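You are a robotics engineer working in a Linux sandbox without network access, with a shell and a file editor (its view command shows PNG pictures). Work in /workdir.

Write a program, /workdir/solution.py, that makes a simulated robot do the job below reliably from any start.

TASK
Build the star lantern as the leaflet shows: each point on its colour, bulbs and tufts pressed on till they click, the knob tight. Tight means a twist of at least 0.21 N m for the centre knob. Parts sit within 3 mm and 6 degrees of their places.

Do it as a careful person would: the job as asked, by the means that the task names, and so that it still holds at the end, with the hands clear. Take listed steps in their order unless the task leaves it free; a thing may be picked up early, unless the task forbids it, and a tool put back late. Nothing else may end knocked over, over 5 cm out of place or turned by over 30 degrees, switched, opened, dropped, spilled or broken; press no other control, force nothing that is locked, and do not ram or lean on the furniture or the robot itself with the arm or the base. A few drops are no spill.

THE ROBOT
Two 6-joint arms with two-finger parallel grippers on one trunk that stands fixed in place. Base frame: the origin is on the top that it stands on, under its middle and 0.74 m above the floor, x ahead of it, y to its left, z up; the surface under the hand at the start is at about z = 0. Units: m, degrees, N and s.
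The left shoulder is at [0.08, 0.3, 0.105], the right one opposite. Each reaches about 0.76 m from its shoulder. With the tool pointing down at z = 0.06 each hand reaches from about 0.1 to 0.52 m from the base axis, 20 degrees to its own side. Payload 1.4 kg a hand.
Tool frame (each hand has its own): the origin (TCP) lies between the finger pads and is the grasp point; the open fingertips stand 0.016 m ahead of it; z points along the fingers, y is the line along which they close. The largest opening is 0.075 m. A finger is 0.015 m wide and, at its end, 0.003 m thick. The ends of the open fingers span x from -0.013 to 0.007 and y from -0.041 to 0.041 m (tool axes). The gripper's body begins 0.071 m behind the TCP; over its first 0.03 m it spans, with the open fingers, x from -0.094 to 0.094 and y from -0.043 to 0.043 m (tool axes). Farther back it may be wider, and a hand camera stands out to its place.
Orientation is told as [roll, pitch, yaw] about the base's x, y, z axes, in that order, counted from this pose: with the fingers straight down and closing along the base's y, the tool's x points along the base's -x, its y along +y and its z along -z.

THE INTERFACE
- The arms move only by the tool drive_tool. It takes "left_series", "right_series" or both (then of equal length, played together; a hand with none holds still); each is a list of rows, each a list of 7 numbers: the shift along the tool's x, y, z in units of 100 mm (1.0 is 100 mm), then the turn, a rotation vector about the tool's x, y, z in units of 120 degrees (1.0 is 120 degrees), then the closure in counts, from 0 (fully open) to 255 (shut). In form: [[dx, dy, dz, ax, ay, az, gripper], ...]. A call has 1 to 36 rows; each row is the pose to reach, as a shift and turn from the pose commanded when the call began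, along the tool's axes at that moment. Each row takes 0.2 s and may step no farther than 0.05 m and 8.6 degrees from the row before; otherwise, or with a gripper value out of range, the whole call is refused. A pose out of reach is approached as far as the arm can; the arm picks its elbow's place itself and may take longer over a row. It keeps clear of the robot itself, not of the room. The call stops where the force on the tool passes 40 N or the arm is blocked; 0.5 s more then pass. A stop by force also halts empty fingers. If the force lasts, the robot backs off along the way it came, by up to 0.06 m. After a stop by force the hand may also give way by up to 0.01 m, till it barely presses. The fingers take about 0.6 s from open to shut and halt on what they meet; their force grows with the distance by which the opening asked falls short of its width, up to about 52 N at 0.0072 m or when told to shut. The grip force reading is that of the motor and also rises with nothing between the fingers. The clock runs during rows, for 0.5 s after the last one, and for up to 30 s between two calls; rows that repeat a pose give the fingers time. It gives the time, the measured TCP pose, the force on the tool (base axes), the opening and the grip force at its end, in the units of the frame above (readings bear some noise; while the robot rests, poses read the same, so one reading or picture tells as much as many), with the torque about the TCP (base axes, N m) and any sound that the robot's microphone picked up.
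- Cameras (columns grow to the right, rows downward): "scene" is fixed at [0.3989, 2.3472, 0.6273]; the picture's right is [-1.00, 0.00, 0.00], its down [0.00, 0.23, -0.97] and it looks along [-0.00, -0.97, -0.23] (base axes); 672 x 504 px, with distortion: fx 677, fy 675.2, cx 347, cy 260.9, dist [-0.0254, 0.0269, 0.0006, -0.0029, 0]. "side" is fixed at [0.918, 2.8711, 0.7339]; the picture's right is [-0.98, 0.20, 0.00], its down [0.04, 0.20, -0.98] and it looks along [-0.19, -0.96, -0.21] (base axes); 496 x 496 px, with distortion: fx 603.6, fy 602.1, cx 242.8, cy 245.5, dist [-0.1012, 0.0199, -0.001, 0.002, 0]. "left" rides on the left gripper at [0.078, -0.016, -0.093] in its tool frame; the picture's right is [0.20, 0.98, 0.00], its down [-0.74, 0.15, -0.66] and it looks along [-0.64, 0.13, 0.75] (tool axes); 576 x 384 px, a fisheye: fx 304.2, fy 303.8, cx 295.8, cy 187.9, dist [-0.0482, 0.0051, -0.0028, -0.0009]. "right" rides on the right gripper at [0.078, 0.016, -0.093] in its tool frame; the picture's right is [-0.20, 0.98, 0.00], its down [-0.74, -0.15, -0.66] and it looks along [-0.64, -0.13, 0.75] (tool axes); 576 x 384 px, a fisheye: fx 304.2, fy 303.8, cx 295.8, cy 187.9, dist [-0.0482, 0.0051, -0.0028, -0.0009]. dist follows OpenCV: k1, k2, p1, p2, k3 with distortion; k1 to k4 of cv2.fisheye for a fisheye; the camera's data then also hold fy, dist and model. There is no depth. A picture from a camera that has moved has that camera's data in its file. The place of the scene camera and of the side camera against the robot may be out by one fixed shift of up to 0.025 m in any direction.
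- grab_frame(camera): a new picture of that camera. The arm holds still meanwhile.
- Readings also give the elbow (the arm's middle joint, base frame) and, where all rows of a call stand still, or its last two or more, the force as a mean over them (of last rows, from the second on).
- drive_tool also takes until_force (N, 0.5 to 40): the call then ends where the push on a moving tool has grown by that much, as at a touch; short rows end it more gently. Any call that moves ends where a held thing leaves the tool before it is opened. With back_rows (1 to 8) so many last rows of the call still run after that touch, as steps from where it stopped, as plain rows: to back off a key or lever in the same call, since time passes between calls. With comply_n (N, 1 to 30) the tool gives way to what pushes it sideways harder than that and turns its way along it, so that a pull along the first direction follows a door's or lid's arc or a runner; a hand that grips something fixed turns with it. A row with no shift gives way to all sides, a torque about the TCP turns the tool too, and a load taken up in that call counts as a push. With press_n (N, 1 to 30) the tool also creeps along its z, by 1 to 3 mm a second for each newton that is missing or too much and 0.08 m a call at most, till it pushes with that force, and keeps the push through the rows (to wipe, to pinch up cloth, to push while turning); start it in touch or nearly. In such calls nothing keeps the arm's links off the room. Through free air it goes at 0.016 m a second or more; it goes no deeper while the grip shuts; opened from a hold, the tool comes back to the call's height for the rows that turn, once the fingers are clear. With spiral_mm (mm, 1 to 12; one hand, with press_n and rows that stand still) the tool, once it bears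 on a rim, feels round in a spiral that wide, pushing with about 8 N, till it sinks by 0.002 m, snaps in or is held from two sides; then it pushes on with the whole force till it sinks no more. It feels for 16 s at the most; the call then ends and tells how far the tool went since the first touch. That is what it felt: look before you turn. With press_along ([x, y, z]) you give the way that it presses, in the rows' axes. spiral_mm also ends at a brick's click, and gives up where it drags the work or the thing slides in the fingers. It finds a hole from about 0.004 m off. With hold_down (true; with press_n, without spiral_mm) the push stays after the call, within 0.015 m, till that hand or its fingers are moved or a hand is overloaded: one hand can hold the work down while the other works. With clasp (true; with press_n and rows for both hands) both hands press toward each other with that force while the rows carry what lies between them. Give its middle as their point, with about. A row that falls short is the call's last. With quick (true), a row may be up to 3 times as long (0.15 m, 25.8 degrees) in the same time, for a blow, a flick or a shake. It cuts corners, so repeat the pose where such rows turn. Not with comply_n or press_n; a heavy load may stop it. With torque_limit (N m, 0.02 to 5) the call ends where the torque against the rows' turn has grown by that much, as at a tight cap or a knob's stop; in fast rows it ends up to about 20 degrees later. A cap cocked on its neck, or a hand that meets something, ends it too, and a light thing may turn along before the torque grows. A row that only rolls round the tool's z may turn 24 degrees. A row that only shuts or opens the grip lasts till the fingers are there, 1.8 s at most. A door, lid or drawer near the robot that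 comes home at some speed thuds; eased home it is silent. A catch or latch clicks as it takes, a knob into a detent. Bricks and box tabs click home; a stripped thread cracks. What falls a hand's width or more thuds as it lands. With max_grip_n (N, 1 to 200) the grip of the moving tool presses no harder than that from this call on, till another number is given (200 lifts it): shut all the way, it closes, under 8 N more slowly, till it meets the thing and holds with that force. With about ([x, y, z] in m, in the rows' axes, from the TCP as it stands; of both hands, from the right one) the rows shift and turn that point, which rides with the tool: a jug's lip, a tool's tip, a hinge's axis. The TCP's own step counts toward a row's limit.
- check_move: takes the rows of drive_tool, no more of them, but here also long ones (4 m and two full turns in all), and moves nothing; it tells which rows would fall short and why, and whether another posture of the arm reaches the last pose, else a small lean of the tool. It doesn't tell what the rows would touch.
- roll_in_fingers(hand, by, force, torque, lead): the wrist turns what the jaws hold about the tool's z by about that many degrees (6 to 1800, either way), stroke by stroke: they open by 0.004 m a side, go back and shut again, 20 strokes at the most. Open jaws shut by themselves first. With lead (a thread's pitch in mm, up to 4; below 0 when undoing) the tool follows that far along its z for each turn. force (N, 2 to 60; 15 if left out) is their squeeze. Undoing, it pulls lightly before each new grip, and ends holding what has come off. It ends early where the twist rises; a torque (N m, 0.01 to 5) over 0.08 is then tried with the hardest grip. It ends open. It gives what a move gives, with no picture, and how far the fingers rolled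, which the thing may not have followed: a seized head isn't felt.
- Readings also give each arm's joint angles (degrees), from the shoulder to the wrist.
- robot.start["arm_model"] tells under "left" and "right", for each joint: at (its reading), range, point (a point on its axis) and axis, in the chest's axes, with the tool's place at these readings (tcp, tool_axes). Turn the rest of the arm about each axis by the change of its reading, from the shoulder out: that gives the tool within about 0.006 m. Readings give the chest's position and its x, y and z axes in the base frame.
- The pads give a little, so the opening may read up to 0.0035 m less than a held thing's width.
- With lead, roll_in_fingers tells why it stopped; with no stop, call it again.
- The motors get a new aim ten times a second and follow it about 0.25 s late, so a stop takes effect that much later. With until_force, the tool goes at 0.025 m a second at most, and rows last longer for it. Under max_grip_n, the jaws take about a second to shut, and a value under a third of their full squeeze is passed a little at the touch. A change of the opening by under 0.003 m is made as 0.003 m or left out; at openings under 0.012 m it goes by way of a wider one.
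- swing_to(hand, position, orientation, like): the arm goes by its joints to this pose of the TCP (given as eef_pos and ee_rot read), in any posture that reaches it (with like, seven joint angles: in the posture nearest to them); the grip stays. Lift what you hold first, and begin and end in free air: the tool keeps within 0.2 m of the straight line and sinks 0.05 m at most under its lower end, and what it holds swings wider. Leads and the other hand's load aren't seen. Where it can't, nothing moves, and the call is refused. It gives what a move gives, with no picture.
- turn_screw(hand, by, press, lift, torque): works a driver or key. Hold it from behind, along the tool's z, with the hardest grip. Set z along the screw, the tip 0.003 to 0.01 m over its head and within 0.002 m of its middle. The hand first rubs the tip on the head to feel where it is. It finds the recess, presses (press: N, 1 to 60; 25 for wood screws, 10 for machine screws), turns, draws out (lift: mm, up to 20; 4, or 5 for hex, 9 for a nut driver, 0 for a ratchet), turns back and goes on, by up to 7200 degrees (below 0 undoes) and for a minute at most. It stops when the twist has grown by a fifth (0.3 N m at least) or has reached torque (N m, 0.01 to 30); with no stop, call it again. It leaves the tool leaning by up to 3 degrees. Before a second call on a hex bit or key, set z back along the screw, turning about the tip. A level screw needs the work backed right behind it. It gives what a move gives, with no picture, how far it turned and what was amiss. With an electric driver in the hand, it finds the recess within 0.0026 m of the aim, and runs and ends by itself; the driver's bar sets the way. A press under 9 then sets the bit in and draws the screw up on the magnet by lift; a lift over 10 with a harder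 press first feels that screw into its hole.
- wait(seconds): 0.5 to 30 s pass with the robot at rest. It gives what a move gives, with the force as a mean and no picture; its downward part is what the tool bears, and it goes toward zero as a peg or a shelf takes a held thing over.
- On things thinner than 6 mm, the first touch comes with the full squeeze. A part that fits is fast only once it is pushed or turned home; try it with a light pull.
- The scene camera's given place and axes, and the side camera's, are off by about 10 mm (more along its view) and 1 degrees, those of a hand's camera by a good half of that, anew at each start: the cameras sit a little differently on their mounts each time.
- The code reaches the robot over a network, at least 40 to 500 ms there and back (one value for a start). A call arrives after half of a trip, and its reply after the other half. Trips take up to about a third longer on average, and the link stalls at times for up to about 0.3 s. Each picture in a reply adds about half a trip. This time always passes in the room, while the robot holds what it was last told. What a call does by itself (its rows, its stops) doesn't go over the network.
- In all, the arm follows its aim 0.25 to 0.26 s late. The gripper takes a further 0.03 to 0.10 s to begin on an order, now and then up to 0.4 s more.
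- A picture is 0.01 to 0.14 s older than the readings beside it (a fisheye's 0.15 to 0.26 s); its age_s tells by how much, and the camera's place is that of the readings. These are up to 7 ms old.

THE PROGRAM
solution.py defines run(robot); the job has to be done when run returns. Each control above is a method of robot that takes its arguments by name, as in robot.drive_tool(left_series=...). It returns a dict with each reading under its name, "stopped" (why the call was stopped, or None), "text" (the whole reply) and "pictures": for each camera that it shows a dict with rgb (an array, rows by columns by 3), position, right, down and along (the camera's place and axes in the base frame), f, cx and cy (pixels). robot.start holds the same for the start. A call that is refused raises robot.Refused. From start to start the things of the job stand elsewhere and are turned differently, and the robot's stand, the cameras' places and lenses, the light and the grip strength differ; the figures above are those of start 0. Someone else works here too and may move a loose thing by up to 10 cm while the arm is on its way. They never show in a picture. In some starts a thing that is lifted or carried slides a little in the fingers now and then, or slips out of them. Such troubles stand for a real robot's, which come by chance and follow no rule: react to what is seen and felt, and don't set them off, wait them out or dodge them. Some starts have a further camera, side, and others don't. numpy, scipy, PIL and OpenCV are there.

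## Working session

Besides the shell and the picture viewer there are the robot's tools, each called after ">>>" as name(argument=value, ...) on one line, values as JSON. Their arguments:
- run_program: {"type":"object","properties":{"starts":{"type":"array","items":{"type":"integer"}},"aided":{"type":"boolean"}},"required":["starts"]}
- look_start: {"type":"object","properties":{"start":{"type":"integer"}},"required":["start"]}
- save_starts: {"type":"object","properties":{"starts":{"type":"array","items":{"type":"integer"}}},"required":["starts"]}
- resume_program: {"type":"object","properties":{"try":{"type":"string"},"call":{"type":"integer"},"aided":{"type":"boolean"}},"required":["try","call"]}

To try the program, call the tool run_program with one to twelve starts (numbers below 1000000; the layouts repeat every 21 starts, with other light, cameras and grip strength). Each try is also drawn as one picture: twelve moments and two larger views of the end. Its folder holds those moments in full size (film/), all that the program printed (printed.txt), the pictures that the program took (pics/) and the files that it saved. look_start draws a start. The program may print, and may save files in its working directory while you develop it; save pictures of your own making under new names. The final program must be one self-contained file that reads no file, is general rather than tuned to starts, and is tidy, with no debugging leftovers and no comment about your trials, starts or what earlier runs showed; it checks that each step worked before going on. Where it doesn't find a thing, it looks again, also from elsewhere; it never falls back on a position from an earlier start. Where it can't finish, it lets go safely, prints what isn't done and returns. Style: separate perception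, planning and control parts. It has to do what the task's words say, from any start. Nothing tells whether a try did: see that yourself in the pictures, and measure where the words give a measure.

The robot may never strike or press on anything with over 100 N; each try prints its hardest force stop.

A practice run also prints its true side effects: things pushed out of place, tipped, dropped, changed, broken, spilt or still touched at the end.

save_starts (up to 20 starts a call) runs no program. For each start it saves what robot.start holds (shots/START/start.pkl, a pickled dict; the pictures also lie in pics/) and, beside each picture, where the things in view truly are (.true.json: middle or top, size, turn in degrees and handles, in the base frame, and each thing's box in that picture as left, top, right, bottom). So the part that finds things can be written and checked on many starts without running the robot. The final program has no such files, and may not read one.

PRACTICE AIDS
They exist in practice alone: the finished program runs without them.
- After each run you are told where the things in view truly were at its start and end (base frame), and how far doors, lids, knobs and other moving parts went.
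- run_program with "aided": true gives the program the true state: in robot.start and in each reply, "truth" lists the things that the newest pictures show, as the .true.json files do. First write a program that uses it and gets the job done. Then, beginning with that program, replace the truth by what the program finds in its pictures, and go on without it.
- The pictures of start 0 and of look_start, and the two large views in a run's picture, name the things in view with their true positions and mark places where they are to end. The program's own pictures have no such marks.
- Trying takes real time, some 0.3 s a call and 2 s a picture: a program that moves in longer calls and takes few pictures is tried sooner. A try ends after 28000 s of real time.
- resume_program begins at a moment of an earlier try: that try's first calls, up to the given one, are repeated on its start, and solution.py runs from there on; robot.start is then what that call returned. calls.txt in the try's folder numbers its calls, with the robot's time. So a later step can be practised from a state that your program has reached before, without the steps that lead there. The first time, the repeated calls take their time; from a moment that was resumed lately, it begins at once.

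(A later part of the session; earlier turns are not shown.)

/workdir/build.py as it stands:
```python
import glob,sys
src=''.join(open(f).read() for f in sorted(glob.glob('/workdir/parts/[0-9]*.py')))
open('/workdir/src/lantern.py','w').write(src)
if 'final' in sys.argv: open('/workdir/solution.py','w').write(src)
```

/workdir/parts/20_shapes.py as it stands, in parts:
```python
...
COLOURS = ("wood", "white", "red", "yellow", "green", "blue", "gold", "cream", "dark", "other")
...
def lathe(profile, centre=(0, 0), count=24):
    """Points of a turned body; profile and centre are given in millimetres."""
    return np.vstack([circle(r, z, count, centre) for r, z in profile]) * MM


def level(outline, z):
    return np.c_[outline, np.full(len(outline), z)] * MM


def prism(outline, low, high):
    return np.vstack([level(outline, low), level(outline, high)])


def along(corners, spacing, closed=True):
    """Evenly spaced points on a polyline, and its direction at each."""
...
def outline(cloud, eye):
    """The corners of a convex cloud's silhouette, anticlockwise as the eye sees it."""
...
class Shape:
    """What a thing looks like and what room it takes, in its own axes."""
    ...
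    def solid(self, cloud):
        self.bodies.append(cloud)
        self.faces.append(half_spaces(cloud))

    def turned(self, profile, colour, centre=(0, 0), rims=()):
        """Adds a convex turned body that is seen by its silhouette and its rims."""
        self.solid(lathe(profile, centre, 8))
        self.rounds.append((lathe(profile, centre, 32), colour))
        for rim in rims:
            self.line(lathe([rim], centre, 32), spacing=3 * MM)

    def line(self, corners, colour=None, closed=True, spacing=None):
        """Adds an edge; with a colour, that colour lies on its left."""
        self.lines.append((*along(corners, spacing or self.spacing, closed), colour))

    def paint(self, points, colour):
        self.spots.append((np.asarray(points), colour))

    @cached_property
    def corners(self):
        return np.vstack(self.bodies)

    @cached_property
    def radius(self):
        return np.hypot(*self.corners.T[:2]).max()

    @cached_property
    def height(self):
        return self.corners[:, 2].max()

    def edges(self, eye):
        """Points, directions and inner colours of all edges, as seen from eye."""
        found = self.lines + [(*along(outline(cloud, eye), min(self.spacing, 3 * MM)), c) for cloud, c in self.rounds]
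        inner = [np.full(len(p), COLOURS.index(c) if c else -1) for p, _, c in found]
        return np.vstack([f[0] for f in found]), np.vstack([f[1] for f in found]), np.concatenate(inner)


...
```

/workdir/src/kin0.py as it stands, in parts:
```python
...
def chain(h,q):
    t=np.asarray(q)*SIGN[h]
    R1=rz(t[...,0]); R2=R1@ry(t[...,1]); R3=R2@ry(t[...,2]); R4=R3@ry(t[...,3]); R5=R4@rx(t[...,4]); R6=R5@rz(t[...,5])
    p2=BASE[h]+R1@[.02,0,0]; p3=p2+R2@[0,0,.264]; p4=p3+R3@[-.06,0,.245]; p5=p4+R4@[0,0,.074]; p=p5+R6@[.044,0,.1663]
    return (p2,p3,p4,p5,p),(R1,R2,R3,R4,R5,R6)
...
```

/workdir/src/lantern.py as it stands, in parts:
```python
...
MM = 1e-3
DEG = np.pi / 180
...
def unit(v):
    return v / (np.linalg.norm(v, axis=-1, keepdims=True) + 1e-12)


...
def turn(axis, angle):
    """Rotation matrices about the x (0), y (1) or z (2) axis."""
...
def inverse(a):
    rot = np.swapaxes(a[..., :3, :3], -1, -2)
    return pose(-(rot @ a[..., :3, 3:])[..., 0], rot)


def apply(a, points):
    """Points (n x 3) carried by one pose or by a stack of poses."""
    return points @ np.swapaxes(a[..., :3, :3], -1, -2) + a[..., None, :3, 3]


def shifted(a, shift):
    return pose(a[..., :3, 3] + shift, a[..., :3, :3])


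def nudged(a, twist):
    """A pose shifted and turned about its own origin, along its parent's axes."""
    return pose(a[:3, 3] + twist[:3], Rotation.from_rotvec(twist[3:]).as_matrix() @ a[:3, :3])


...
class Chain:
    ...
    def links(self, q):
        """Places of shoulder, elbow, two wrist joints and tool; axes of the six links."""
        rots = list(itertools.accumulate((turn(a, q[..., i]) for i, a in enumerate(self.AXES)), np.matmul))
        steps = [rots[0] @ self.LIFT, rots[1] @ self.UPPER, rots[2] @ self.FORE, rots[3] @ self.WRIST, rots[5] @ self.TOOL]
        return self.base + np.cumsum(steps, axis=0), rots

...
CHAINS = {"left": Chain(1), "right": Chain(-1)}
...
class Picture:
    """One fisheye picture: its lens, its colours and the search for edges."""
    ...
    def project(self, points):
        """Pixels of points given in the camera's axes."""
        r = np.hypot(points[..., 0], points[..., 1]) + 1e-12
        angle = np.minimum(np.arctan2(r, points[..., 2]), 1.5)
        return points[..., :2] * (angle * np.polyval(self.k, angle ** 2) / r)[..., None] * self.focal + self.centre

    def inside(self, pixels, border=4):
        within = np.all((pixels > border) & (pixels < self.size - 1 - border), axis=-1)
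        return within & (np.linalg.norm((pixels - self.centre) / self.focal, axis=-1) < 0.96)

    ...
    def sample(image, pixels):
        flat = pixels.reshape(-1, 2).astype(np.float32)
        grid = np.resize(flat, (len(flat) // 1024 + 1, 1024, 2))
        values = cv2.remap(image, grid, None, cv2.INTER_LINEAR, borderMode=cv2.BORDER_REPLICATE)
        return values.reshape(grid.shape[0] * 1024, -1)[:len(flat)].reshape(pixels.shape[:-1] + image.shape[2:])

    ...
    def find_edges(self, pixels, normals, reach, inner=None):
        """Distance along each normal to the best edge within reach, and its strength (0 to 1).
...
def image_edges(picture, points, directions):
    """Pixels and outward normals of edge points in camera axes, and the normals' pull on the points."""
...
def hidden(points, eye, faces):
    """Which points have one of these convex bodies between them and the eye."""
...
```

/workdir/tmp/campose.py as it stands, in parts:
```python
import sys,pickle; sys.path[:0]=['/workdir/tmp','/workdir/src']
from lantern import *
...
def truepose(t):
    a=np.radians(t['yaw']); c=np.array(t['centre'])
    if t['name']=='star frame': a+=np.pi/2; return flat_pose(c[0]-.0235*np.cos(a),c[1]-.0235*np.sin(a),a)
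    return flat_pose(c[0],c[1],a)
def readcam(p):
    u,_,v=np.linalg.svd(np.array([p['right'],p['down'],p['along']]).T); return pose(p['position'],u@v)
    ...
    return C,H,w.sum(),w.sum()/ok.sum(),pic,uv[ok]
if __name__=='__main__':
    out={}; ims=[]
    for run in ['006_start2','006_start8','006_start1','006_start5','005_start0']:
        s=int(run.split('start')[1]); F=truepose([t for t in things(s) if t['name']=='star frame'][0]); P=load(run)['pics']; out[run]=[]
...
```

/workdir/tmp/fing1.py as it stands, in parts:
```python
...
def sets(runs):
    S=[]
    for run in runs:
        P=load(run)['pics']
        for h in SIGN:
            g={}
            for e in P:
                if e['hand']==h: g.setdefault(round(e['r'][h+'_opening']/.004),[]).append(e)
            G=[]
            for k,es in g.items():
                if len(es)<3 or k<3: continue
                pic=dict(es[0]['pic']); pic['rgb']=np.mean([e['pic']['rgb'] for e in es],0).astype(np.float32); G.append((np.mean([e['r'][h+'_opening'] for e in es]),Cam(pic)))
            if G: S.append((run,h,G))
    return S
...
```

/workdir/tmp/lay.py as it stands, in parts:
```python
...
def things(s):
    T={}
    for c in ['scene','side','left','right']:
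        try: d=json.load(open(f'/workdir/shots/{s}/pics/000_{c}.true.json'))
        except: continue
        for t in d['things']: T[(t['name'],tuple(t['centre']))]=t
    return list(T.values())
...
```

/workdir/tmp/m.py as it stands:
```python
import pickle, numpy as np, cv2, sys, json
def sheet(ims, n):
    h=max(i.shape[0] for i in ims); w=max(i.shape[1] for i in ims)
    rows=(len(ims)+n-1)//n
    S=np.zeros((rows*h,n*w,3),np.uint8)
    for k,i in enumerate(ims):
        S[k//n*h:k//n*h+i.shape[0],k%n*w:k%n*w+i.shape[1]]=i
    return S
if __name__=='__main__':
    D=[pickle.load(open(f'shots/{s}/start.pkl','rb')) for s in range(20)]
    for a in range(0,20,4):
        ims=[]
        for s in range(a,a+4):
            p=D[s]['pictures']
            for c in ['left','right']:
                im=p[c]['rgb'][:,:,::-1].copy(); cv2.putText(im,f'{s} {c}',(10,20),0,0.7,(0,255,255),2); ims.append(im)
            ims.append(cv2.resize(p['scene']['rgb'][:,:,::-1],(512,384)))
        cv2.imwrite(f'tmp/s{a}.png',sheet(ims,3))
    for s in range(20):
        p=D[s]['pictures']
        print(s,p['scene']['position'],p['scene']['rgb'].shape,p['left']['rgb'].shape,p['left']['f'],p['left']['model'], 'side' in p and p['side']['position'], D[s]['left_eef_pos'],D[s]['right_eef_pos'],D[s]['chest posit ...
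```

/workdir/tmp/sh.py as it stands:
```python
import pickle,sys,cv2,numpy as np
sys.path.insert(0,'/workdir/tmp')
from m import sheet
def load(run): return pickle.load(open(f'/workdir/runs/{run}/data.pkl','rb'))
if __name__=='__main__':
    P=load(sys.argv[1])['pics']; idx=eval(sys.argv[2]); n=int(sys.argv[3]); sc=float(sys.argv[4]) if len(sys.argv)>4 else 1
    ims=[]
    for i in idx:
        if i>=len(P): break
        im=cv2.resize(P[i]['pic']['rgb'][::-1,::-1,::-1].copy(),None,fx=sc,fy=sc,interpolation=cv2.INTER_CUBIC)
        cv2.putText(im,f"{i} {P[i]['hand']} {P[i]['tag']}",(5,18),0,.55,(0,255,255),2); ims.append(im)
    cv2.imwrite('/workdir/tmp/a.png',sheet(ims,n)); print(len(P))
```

View /workdir/tmp/a.png

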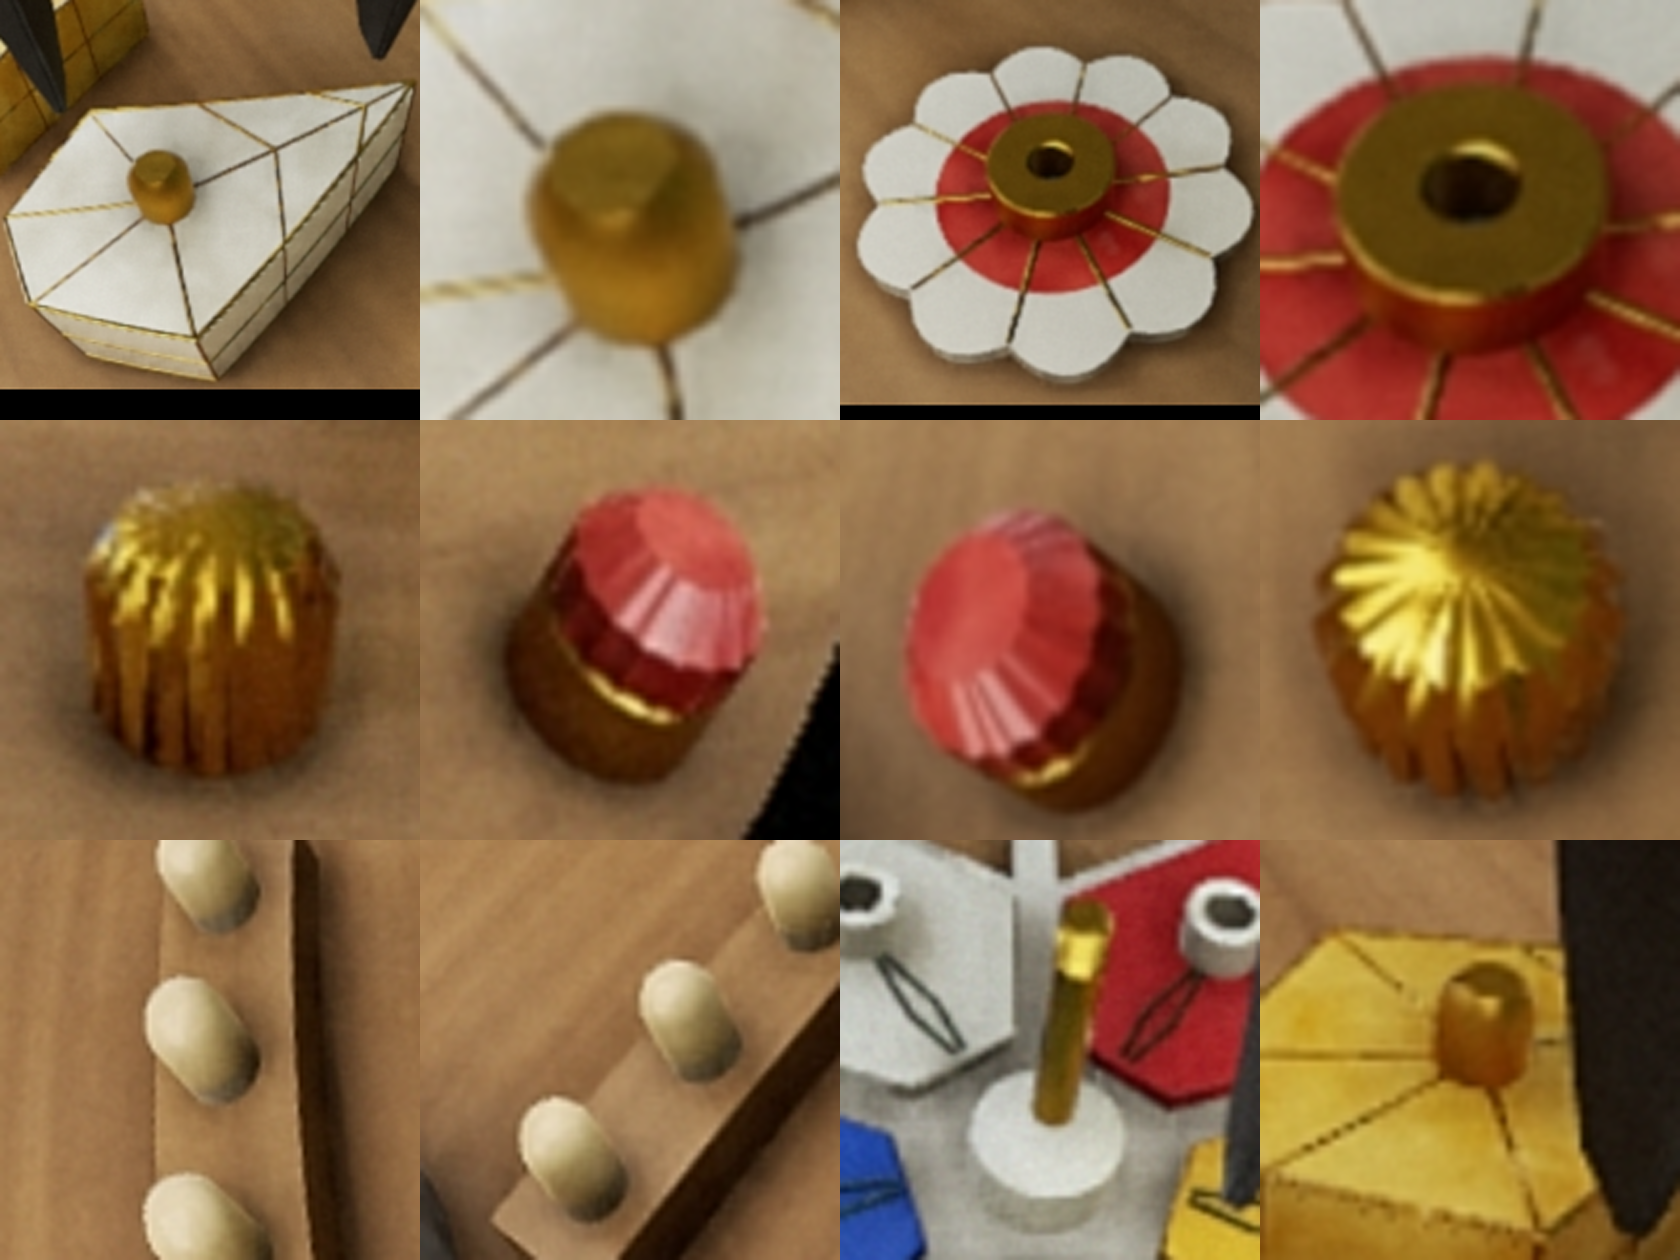

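```bash
cd /workdir; cat >> parts/20_shapes.py <<'E'


POINT = [(80.0, 0), (-9.5, 38.6), (-43.0, 14.2), (-43.0, -14.2), (-9.5, -38.6)]
POINT_TOP = 48.0


def point_shape(colour, body=POINT, top=POINT_TOP, grip=((7.4, 48), (7.4, 59), (4.6, 63))):
    """A star point: origin under its grip, x toward its tip."""
    shape = Shape(4)
    shape.solid(prism(body, 0, top))
    shape.rounds.append((prism(body, 0, top), colour))
    shape.line(level(body, top))
    shape.turned(grip, None)
    inner = np.array(body) * 0.7
    shape.paint(level(along(level(inner, 0), 0.012)[0][:, :2] / MM, top), colour)
    shape.paint(along(level(np.array(body) * 0.98, top * 0.3), 0.02)[0], colour)
    return shape


def bulb_shape(profile=((6, 10), (8.5, 14), (9, 18), (9, 24), (8, 28), (5.5, 31), (2.5, 32))):
    """A bulb: origin at the end of its stem."""
    shape = Shape(2)
    shape.turned(profile, "cream")
    shape.solid(lathe([(5, 0), (5, 10)], count=8))
    shape.paint(lathe([(8.8, 20), (8, 27), (4, 31)], count=6), "cream")
    return shape


def tuft_shape(profile=((12, 0), (13.3, 16), (11, 22.5), (6, 26), (1, 28.5))):
    shape = Shape(2.5)
    shape.turned(profile, "gold")
    shape.paint(lathe([(12.4, 6), (13, 14), (10.5, 22), (5, 26)], count=6), "gold")
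    return shape


def knob_shape(foot=((15, 0), (15, 9)), cap=((13, 9), (13, 15.5), (7.5, 21))):
    shape = Shape(2.5)
    shape.turned(foot, "gold")
    shape.turned(cap, "red")
    shape.paint(lathe([(11, 17.5), (5, 21)], count=8), "red")
    shape.paint(lathe([(15, 4)], count=8), "gold")
    return shape


def rosette_shape(rim=42.0, top=4.0, heart=25.0, hub=((13, 4), (13, 18)), hole=5.0):
    shape = Shape(3)
    shape.solid(lathe([(rim, 0), (rim, top)], count=12))
    shape.line(lathe([(heart, top)], count=48), "red")
    shape.turned(hub, "gold", rims=[(hole, hub[-1][1])])
    shape.paint(lathe([(33, top)], count=12), "white")
    shape.paint(lathe([(20, top)], count=12), "red")
    shape.paint(lathe([(9, 18)], count=4), "gold")
    return shape


# One finger as (x, distance outward from its pad, z) in the tool's axes.
FINGER = {"tip": (8.7, -0.35, 13.8), "nail": (6.6, 3.2, 13.0), "waist": (6.7, 7.55, -12.2), "heel": (6.7, 24.4, -52.4),
          "tip_back": (-7.0, -0.3, 13.5), "root_back": (-53.6, 2.4, -39.5), "root": (5.9, 3.1, -53.4)}
FINGER_SOLIDS = (
    [(8.7, -0.3, 13.8), (-7, -0.3, 13.5), (6.6, 3.2, 13), (-7, 3.2, 13), (7, 7.6, -12), (7.6, 1, -12), (-29.5, 1, -12), (-29.5, 6, -12)],
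    [(7, 7.6, -12), (7.6, 1, -12), (-29.5, 1, -12), (-29.5, 6, -12), (7, 25, -53), (6, 3, -53), (-66, 3, -53), (-66, 25, -53)],
    list(itertools.product((8, -92), (3, 25), (-53, -72))),
)
PALM = np.array(list(itertools.product((10, -94), (-45, 45), (-59, -100)))) * MM


def hand_shape(opening, camera_y=0.0):
    """The fingers at an opening, with the edges that the hand's own camera sees."""
    shape = Shape(3)
    for side in (-1, 1):
        def place(points):
            return (np.array(points) * MM + [0, opening / 2, 0]) * [1, side, 1]
        for cloud in FINGER_SOLIDS:
            shape.solid(place(cloud))
        gap = opening / 2 - side * camera_y
        inner = ["root_back", "tip_back"] if gap > 0.012 else ["root"] if gap < -0.006 else []
        corners = place([FINGER[name] for name in inner + ["tip", "nail", "waist", "heel"]])
        shape.line(corners[::side], "dark", closed=False)
    shape.solid(PALM)
    return shape
E
cat > parts/40_world.py <<'E'


# =============================================================================
# Perception: fitting models to pictures
# =============================================================================

class Fit:
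    """A shape's pose in one picture, refined from a guess by its edges.

    start is the guess in the camera's axes, spread the covariance of its twist,
    and covered tells for points in the camera's axes whether something hides them.
    """

    def __init__(self, picture, shape, start, spread, covered, blur):
        self.picture, self.shape, self.start, self.covered = picture, shape, start, covered
        self.spread = spread + blur
        self.twist, self.info, self.pull = np.zeros(6), np.zeros((6, 6)), np.zeros(6)
        self.count = self.match = 0
        reach = self.doubt()
        if reach > 4 and shape.spots:
            self.slide(min(reach, 60))
            reach = min(reach, 8)
        reach = min(reach, 45)
        while reach > 2.5:
            self.refine(reach, by_colour=True)
            reach *= 0.65
        for reach in (2.5, 2.0):
            self.refine(reach, by_colour=False)
        soften = np.linalg.inv(np.eye(6) + self.info @ blur)
        self.info, self.pull = soften @ self.info, soften @ self.pull
        self.seen, self.tint = agreement(picture, shape, self.pose, covered)

    @property
    def pose(self):
        return nudged(self.start, self.twist)

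    def slopes(self, points, pulls):
        return np.c_[pulls, np.cross(points - self.start[:3, 3], pulls)]

    def doubt(self):
        """How many pixels the guess may be off."""
        points = apply(self.start, self.shape.corners[::max(len(self.shape.corners) // 24, 1)])
        points = points[self.picture.inside(self.picture.project(points), -30)]
        worst = 0.0
        for direction in np.eye(3)[:2] if len(points) else ():
            slopes = self.slopes(points, image_edges(self.picture, points, np.tile(direction, (len(points), 1)))[2])
            worst = max(worst, np.einsum("ni,ij,nj->n", slopes, self.spread, slopes).mean())
        return 3 * np.sqrt(worst)

    def slide(self, reach):
        """Shifts the guess across the picture to where its colours agree best."""
        points, colours = facing_spots(self.shape, self.start)
        shifts = np.stack(np.meshgrid(*[np.linspace(-reach, reach, 2 * int(reach / 2) + 1)] * 2), -1).reshape(-1, 2)
        pixels = self.picture.project(points) + shifts[:, None]
        score = sum(self.picture.sample(self.picture.colours[c], pixels[:, colours == c]).sum(1) for c in np.unique(colours))
        weights = np.exp(40 * (score / (score.max() + 1e-6) - 1) - 2 * (shifts ** 2).sum(1) / reach ** 2)
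        best = np.linalg.norm(shifts - shifts[weights.argmax()], axis=1) < 6
        shift = np.average(shifts[best], axis=0, weights=weights[best])
        middle = points.mean(0)
        _, normals, pulls = image_edges(self.picture, np.array([middle, middle]), np.eye(3)[:2])
        slopes = self.slopes(np.array([middle, middle]), pulls)
        self.twist = self.spread @ slopes.T @ np.linalg.solve(slopes @ self.spread @ slopes.T + np.eye(2), normals @ shift)

    def refine(self, reach, by_colour):
        picture, now = self.picture, self.pose
        eye = inverse(now)[:3, 3]
        points, directions, inner = self.shape.edges(eye)
        keep = picture.inside(picture.project(apply(now, points))) & ((inner >= 0) | (not by_colour))
        keep[keep] = ~hidden(points[keep], eye, self.shape.faces)
        keep[keep] = ~self.covered(apply(now, points[keep]))
        if keep.sum() < 6:
            return
        points = apply(now, points[keep])
        pixels, normals, pulls = image_edges(picture, points, directions[keep] @ now[:3, :3].T)
        offsets, strength = picture.find_edges(pixels, normals, reach, inner[keep] if by_colour else None)
        slopes = self.slopes(points, pulls)
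        offsets += slopes @ self.twist
        density = min(1, self.shape.spacing * picture.focal[0] / np.linalg.norm(points, axis=1).mean() / 4)
        for _ in range(5):
            miss = offsets - slopes @ self.twist
            weights = density * strength / (1 + (4 * miss / reach) ** 2) * min(1, 2.5 / reach)
            self.info, self.pull = slopes.T @ (slopes * weights[:, None]), slopes.T @ (weights * offsets)
            self.twist = np.linalg.solve(np.eye(6) + self.spread @ self.info, self.spread @ self.pull)
        self.count, self.match = len(miss), np.mean((np.abs(miss) < 1.2) & (strength > 0.2))
        self.pixels = pixels


def facing_spots(shape, place):
    """The shape's colour spots that face the camera, in its axes, and their colours."""
    points = np.vstack([p for p, _ in shape.spots])
    colours = np.concatenate([np.full(len(p), COLOURS.index(c)) for p, c in shape.spots])
    eye = inverse(place)[:3, 3]
    keep = ~hidden(points + 2 * MM * unit(eye - points), eye, shape.faces)
    return apply(place, points[keep]), colours[keep]


def agreement(picture, shape, place, covered):
    """The share of a shape that is in view, and how well its colours show there."""
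    if not shape.spots:
        return 1.0, 1.0
    points, colours = facing_spots(shape, place)
    pixels = picture.project(points)
    keep = picture.inside(pixels) & ~covered(points)
    if not keep.any():
        return 0.0, 0.0
    u, v = pixels[keep].round().astype(int).T
    return keep.mean(), picture.colours[colours[keep], v, u].mean()


# =============================================================================
# Perception: one estimate of the arms' errors and of where things are
# =============================================================================

STIFFNESS = np.array([80.0, 80, 80, 10, 10, 10])
FLEX = np.array([0.03, 0.03, 0.03, 0.2, 0.2, 0.2]) * DEG
SLACK = np.array([0.26, 0.33, 0.33, 0.14, 0.16, 0.12]) * DEG
SLACK_TORQUE = np.array([0.5, 0.5, 0.5, 0.17, 0.17, 0.17])


def gravity(chain, q):
    """The torque that the arm's weight puts on each joint."""
    places, rots = chain.links(q)
    masses = [(1.24, (places[0] + places[1]) / 2), (0.85, places[1] + rots[2] @ [-0.054, 0, 0.12]),
              (0.46, places[2] + rots[3] @ [0, 0, 0.055]), (0.35, places[3] + rots[4] @ [0, 0, 0.036]),
              (0.7, places[3] + rots[5] @ [0, 0, 0.09])]
    torque = np.zeros(6)
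    for link, (mass, centre) in enumerate(masses, 2):
        torque[:link] -= 9.81 * mass * chain.jacobian(q, centre)[2, :link]
    return torque


def give(torque):
    """How far each link stays behind its motor under a motor torque."""
    return FLEX * torque + SLACK * np.tanh(torque / SLACK_TORQUE)


class Calibration:
    """How an arm's true links and camera differ from what its motors read."""

    BASE, OFFSET, GIVE, WOBBLE, MOUNT = slice(0, 6), slice(6, 12), slice(12, 18), slice(18, 24), slice(24, 30)
    SPREAD = np.r_[0.015, 0.015, 0.004, np.array([0.25, 0.2, 0.01, 0.7, 0.6, 1.0, 3.0, 2.0, 3.5]) * DEG, [0.3] * 6,
                   np.array([0.04, 0.03, 0.03, 0.05, 0.05, 0.05]) * DEG, 0.006, 0.004, 0.006, [0.45 * DEG] * 3]

    def __init__(self, chain):
        self.chain, side = chain, chain.side
        axes = np.array([[0.203 * side, 0.979, 0], [-0.7385, 0.153 * side, -0.6567], [-0.643, 0.133 * side, 0.754]])
        self.nominal = pose([0.078, -0.016 * side, -0.093], Rotation.from_matrix(axes.T).as_matrix())
        self.errors = np.zeros(30)
        self.errors[self.BASE] = 0, 0, -0.002, 0, -0.85 * DEG, 0

    @property
    def base(self):
        return nudged(pose(self.chain.base), self.errors[self.BASE]) @ pose(-self.chain.base)

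    @property
    def mount(self):
        return nudged(self.nominal, self.errors[self.MOUNT])

    def lead(self, torque):
        """Link angles less motor angles."""
        return self.errors[self.OFFSET] + self.errors[self.WOBBLE] - give(torque) * (1 + self.errors[self.GIVE])

    def tool(self, angles):
        return self.base @ self.chain.tool(angles)

    def solve(self, tool):
        return self.chain.solve(inverse(self.base) @ tool)

    def tool_slopes(self, motors, torque):
        """The tool's twist per unit of each error."""
        angles = motors + self.lead(torque)
        jacobian = self.chain.jacobian(angles)
        base = carry(self.chain.tool(angles)[:3, 3] - self.chain.base)
        return np.hstack([base, jacobian, -jacobian * give(torque), jacobian, np.zeros((6, 6))])


def carry(arm):
    """Carries a twist over to a point that lies arm away on the same body."""
    out = np.eye(6)
    out[:3, 3:] = np.cross(np.eye(3), arm).T
    return out


def both(rot):
    return np.kron(np.eye(2), rot)


class View:
    """A picture together with the state of the arm that took it."""

    def __init__(self, hand, picture, motors, torque, opening):
        self.hand, self.picture, self.motors, self.torque, self.opening = hand, picture, motors, torque, opening


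class Thing:
    """A part: its pose is in the base frame, or in the tool's axes while a hand holds it."""

    def __init__(self, kind, shape, colour=None):
        self.kind, self.shape, self.colour = kind, shape, colour
        self.name = f"{colour} {kind}" if colour else kind
        self.pose = self.holder = self.slot = None
        self.misses = 0


# How far a picture's fit of a kind is trusted: across and along the view per metre of distance, and in turn.
BLUR = {"frame": (0.0004, 0.001, 0.03), "point": (0.002, 0.006, 0.5), "hand": (0.001, 0.004, 0.1)}
SMALL_BLUR = (0.003, 0.02, 2.0)


def blur_of(kind, place):
    across, depth, angle = BLUR.get(kind, SMALL_BLUR)
    at = place[:3, 3]
    blur = np.diag([across ** 2 * (at @ at)] * 3 + [(angle * DEG) ** 2] * 3)
    blur[:3, :3] += depth ** 2 * np.outer(at, at)
    return blur


class World:
    """A Kalman filter over both arms' errors and the poses of all things."""

    def __init__(self, things):
        self.things = things
        self.arms = {hand: Calibration(chain) for hand, chain in CHAINS.items()}
        self.slots = {hand: slice(30 * i, 30 * i + 30) for i, hand in enumerate(CHAINS)}
        for i, thing in enumerate(things):
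            thing.slot = slice(60 + 6 * i, 66 + 6 * i)
        self.cov = np.diag(np.r_[Calibration.SPREAD, Calibration.SPREAD, np.zeros(6 * len(things))] ** 2)
        self.last_motors = {}

    def put(self, thing, place, spread, holder=None):
        """Sets a thing's pose anew; spread holds the deviations of its twist."""
        thing.pose, thing.holder, thing.misses = place, holder, 0
        self.cov[thing.slot] = self.cov[:, thing.slot] = 0
        self.loosen(thing, spread)

    def loosen(self, thing, spread):
        self.cov[thing.slot, thing.slot] += np.diag(np.square(spread))

    def tool(self, view):
        arm = self.arms[view.hand]
        return arm.tool(view.motors + arm.lead(view.torque))

    def camera(self, view):
        return self.tool(view) @ self.arms[view.hand].mount

    def relative(self, view, thing):
        """A thing's pose in the camera's axes, and its twist there per unit of the state."""
        arm, tool = self.arms[view.hand], self.tool(view)
        camera = tool @ arm.mount
        place = tool @ thing.pose if thing.holder else thing.pose
        slopes = np.zeros((6, len(self.cov)))
        own = slopes[:, self.slots[view.hand]]
        if not thing.holder:
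            own -= carry(place[:3, 3] - tool[:3, 3]) @ arm.tool_slopes(view.motors, view.torque)
        own[:, arm.MOUNT] = -carry(place[:3, 3] - camera[:3, 3]) @ both(tool[:3, :3])
        if thing.slot:
            slopes[:, thing.slot] = both(tool[:3, :3]) if thing.holder else np.eye(6)
        return inverse(camera) @ place, both(camera[:3, :3].T) @ slopes

    def correct(self, slopes, info, pull):
        spread = self.cov @ slopes.T
        gain = spread @ np.linalg.inv(np.eye(6) + info @ slopes @ spread)
        step = gain @ pull
        self.cov -= gain @ info @ spread.T
        self.cov = (self.cov + self.cov.T) / 2
        for hand, arm in self.arms.items():
            arm.errors += step[self.slots[hand]]
        for thing in self.things:
            if thing.pose is not None:
                thing.pose = nudged(thing.pose, step[thing.slot])

    def follow(self, hand, motors):
        """Lets the short-lived part of an arm's error fade as its joints move on."""
        kept = np.exp(-np.abs(motors - self.last_motors.get(hand, motors)).max() / (12 * DEG))
        self.last_motors[hand] = motors
        index = np.arange(len(self.cov))[self.slots[hand]][Calibration.WOBBLE]
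        self.arms[hand].errors[Calibration.WOBBLE] *= kept
        self.cov[index] *= kept
        self.cov[:, index] *= kept
        self.cov[index, index] += (1 - kept ** 2) * Calibration.SPREAD[Calibration.WOBBLE] ** 2

    def hand_mask(self, view):
        """The pixels that the hand itself fills."""
        mask = np.zeros(view.picture.image.shape[:2], np.uint8)
        mount = self.arms[view.hand].mount
        for cloud in hand_shape(view.opening).bodies:
            rim = along(outline(cloud, mount[:3, 3]), 2 * MM)[0]
            cv2.fillPoly(mask, [view.picture.project(apply(inverse(mount), rim)).round().astype(np.int32)], 1)
        return cv2.dilate(mask, np.ones((7, 7), np.uint8))

    def cover(self, view, thing):
        """A test for points in the camera's axes: does the hand or another thing hide them?"""
        to_camera, mount = inverse(self.camera(view)), inverse(self.arms[view.hand].mount)
        others = [(t.shape, mount @ t.pose if t.holder else to_camera @ t.pose) for t in self.things
                  if t is not thing and t.pose is not None and t.holder in (None, view.hand)]
        if thing.holder:
            others.append((hand_shape(view.opening), mount))
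        elif not hasattr(view, "mask"):
            view.mask = self.hand_mask(view)

        def covered(points):
            out = np.zeros(len(points), bool)
            if not thing.holder:
                out = view.picture.sample(view.mask, view.picture.project(points)) > 0
            rays, lengths = unit(points), np.linalg.norm(points, axis=1)
            for shape, place in others:
                at = place[:3, 3]
                near = np.linalg.norm(at - rays * np.minimum(rays @ at, lengths)[:, None], axis=1) < shape.extent
                if near.any():
                    back = inverse(place)
                    out[near] |= hidden(apply(back, points[near]), back[:3, 3], shape.faces)
            return out
        return covered

    def fit(self, view, thing):
        place, slopes = self.relative(view, thing)
        spread = slopes @ self.cov @ slopes.T
        return Fit(view.picture, thing.shape, place, spread, self.cover(view, thing), blur_of(thing.kind, place)), slopes

    def fit_mount(self, view):
        """Finds the camera's place on the hand from the outline of the fingers."""
        for _ in range(2):
            hand = Thing("hand", hand_shape(view.opening, self.arms[view.hand].mount[1, 3]))
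            hand.pose, hand.holder, hand.shape.faces = pose(), view.hand, []
            place, slopes = self.relative(view, hand)
            fit = Fit(view.picture, hand.shape, place, slopes @ self.cov @ slopes.T,
                      lambda points: np.zeros(len(points), bool), blur_of("hand", place))
            self.correct(slopes, fit.info, fit.pull)
        return fit
E
python - <<'E'
s=open('/workdir/parts/20_shapes.py').read()
s=s.replace('''    @cached_property
    def height(self):''','''    @cached_property
    def extent(self):
        return np.linalg.norm(self.corners, axis=1).max()

    @cached_property
    def height(self):''')
open('/workdir/parts/20_shapes.py','w').write(s)
E
python build.py
cat > tmp/off.py <<'E'
import sys,pickle,time; sys.path[:0]=['/workdir/tmp','/workdir/src']
from lantern import *
from sh import load
from m import sheet
from campose import truepose,readcam,show
np.set_printoptions(precision=3,suppress=True,linewidth=170)
KIND={'star frame':'frame','lantern bulb':'bulb','tinsel tuft':'tuft','centre knob':'knob','centre rosette':'rosette'}
def alltruth(D,s):
    from lay import things
    T={}
    for t in things(s)+[t for e in D['pics'][:38] for t in (e.get('truth') or [])]: T.setdefault((t['name'],tuple(np.round(t['centre'],2)[:2])),t)
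    out=[]
    for t in T.values():
        if not any(o['name']==t['name'] and np.linalg.norm(np.subtract(o['centre'],t['centre']))<.012 for o in out): out.append(t)
    return out
def tpose(t):
    P=truepose(t)
    if 'point' in t['name']: P=P@pose([-.0185,0,0])
    if t['name']=='lantern bulb': P=shifted(P,[0,0,.006])
    return P
def views(D,W,n=None):
    out=[]; last={}
    for e in D['pics'][:n]:
        h=e['hand']; ch=CHAINS[h]; q=ch.solve(readcam(e['pic'])@inverse(W.arms[h].nominal))[0]; lag=e['cmd'][h]*ch.sense-q
        if np.abs(lag).max()>.06: lag=np.sign(q-last[h])*np.radians([.35,.9,1.1,.8,.7,.7])
        last[h]=q; out.append(View(h,Picture(e['pic']),q,STIFFNESS*lag-gravity(ch,q),e['r'][h+'_opening'])); out[-1].e=e
    return out
def meanview(V,h):
    vs=[v for v in V if v.hand==h and v.opening>.074]; d=dict(vs[0].e['pic']); d['rgb']=np.mean([v.e['pic']['rgb'] for v in vs],0)
    return View(h,Picture(d),vs[0].motors,vs[0].torque,.075)
def setup(run,n=None):
    D=load(run); s=int(run.split('start')[1]); TT=[t for t in alltruth(D,s) if t['name'] in KIND or 'point' in t['name']]; things=[]
    for t in TT:
        if 'point' in t['name']: c=t['name'].split()[0]; th=Thing('point',point_shape(c),c)
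        else: k=KIND[t['name']]; th=Thing(k,globals()[k+'_shape']())
        th.true=tpose(t); things.append(th)
    W=World(things)
    for th in things: W.put(th,th.true,[.001,.001,0,0,0,.01])
    V=views(D,W,n)
    for h in CHAINS:
        f=W.fit_mount(meanview(V,h)); print(h,'mount',f.match,W.arms[h].errors[24:]*([1000]*3+[57.3]*3))
    return W,V
if __name__=='__main__':
    out={}
    for run,n in [('006_start8',None),('006_start2',None),('006_start1',None),('006_start5',39),('005_start0',None)]:
        W,V=setup(run,n); fr=[t for t in W.things if t.kind=='frame'][0]; t0=time.time(); ms=[]
        for rep in range(2):
          cams=[]
          for v in V:
            W.follow(v.hand,v.motors); f,S=W.fit(v,fr)
            if f.seen>.4 and f.match>.55 and f.tint>.5: W.correct(S,f.info,f.pull)
            if f.seen>.4: ms.append((f.match,f.tint))
            cams.append(W.camera(v)); v.picture.__dict__.pop('colours',None); v.picture.__dict__.pop('tints',None)
        print(run,(time.time()-t0)/len(V)/2,np.percentile(ms,[0,5,50],0).T)
        for h in CHAINS: print(h,(W.arms[h].errors[:18]*([1000]*3+[57.3]*9+[1]*6)).round(2))
        out[run]=(cams,[(t.kind,t.colour,t.pose) for t in W.things],{h:W.arms[h].errors for h in CHAINS})
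    pickle.dump(out,open('/workdir/tmp/cams.pkl','wb'))
E
time python tmp/off.py
```

```text
left mount 0.10377358490566038 [16.572  2.63   5.753 -0.096  0.113 -0.058]
right mount 0.2169811320754717 [ 10.047 -12.547   7.363   0.157   0.144   0.343]
006_start8 0.09539899693595039 [[0.211 0.324 0.656]
 [0.3   0.49  0.896]]
left [ 0.21  7.48  4.58  0.02 -0.85  0.    0.01  0.05 -0.3   1.86 -0.31 -6.23  0.01  0.27 -0.69  1.38 -0.82 -0.05]
right [-15.83  15.19   9.62  -0.17  -1.12   0.     0.76  -0.26   0.39   1.98   1.65   1.83  -0.18   0.1   -0.97  -0.31   0.53  -0.02]
left mount 0.14150943396226415 [13.825  5.612  4.452  0.133  0.061 -0.344]
right mount 0.3018867924528302 [ 13.444 -15.118   3.201   0.389  -0.027   0.412]
006_start2 0.08275608089235094 [[0.099 0.251 0.474]
 [0.007 0.26  0.655]]
left [-16.37  10.15   6.66   0.17  -0.85  -0.    -1.41   0.43   0.02  -2.72  -0.92   0.01  -0.33  -0.12  -0.45   0.37  -0.76   0.12]
right [-10.78  13.23   4.1   -0.1   -0.92   0.     2.11   0.61  -1.5    3.68   1.11  -0.36  -0.93   0.1   -0.05   0.3   -0.81  -0.24]
left mount 0.37735849056603776 [10.194 -4.244  4.448 -0.011  0.194  0.168]
right mount 0.12264150943396226 [15.805  5.705  5.62  -0.059  0.125 -0.116]
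006_start1 0.08297873595181633 [[0.221 0.241 0.466]
 [0.1   0.189 0.624]]
left [ 1.87 21.36 -3.69  0.02 -0.28  0.    0.41  0.93 -1.02 -3.29  0.58  1.64 -0.42 -0.74 -0.47 -0.33 -0.47 -0.55]
right [21.88 13.74 -0.27 -0.03 -0.86  0.    0.12 -0.04 -0.37  0.76  1.54 -1.45 -0.   -0.01 -0.02  0.    0.    0.  ]
left mount 0.1320754716981132 [19.018  0.154  6.296 -0.005  0.205 -0.082]
right mount 0.2358490566037736 [11.465 -4.507  3.667  0.031  0.033  0.277]
006_start5 0.07344613319788224 [[0.181 0.209 0.403]
 [0.177 0.249 0.765]]
left [-19.29   4.42   5.13  -0.24  -1.11  -0.    -0.43   1.4   -2.63  -4.06   1.36   3.87   0.36  -0.3    0.1   -0.03  -0.34   0.76]
right [ 0.    0.   -2.    0.   -0.85  0.    0.    0.    0.    0.    0.    0.    0.    0.    0.    0.    0.    0.  ]
left mount 0.0660377358490566 [-5.339  8.872  3.586 -0.209  0.085 -0.17 ]
right mount 0.24528301886792453 [25.147 -3.498  7.473  0.039  0.284  0.199]
005_start0 0.05747781915867582 [[0.174 0.206 0.693]
 [0.056 0.172 0.829]]
left [-23.61   0.35   0.86   0.2   -1.1    0.     0.47  -0.2   -1.42  -1.59   1.72   0.98  -0.27   0.06   0.96   0.47  -0.06   0.09]
right [-2.05  9.33  7.3   0.18 -0.79 -0.   -0.76  0.29 -1.55 -1.36 -2.51  0.48 -0.27  0.05  0.11 -0.54 -0.17 -0.01]
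real	0m54.131s
user	0m48.866s
sys	0m3.019s
```

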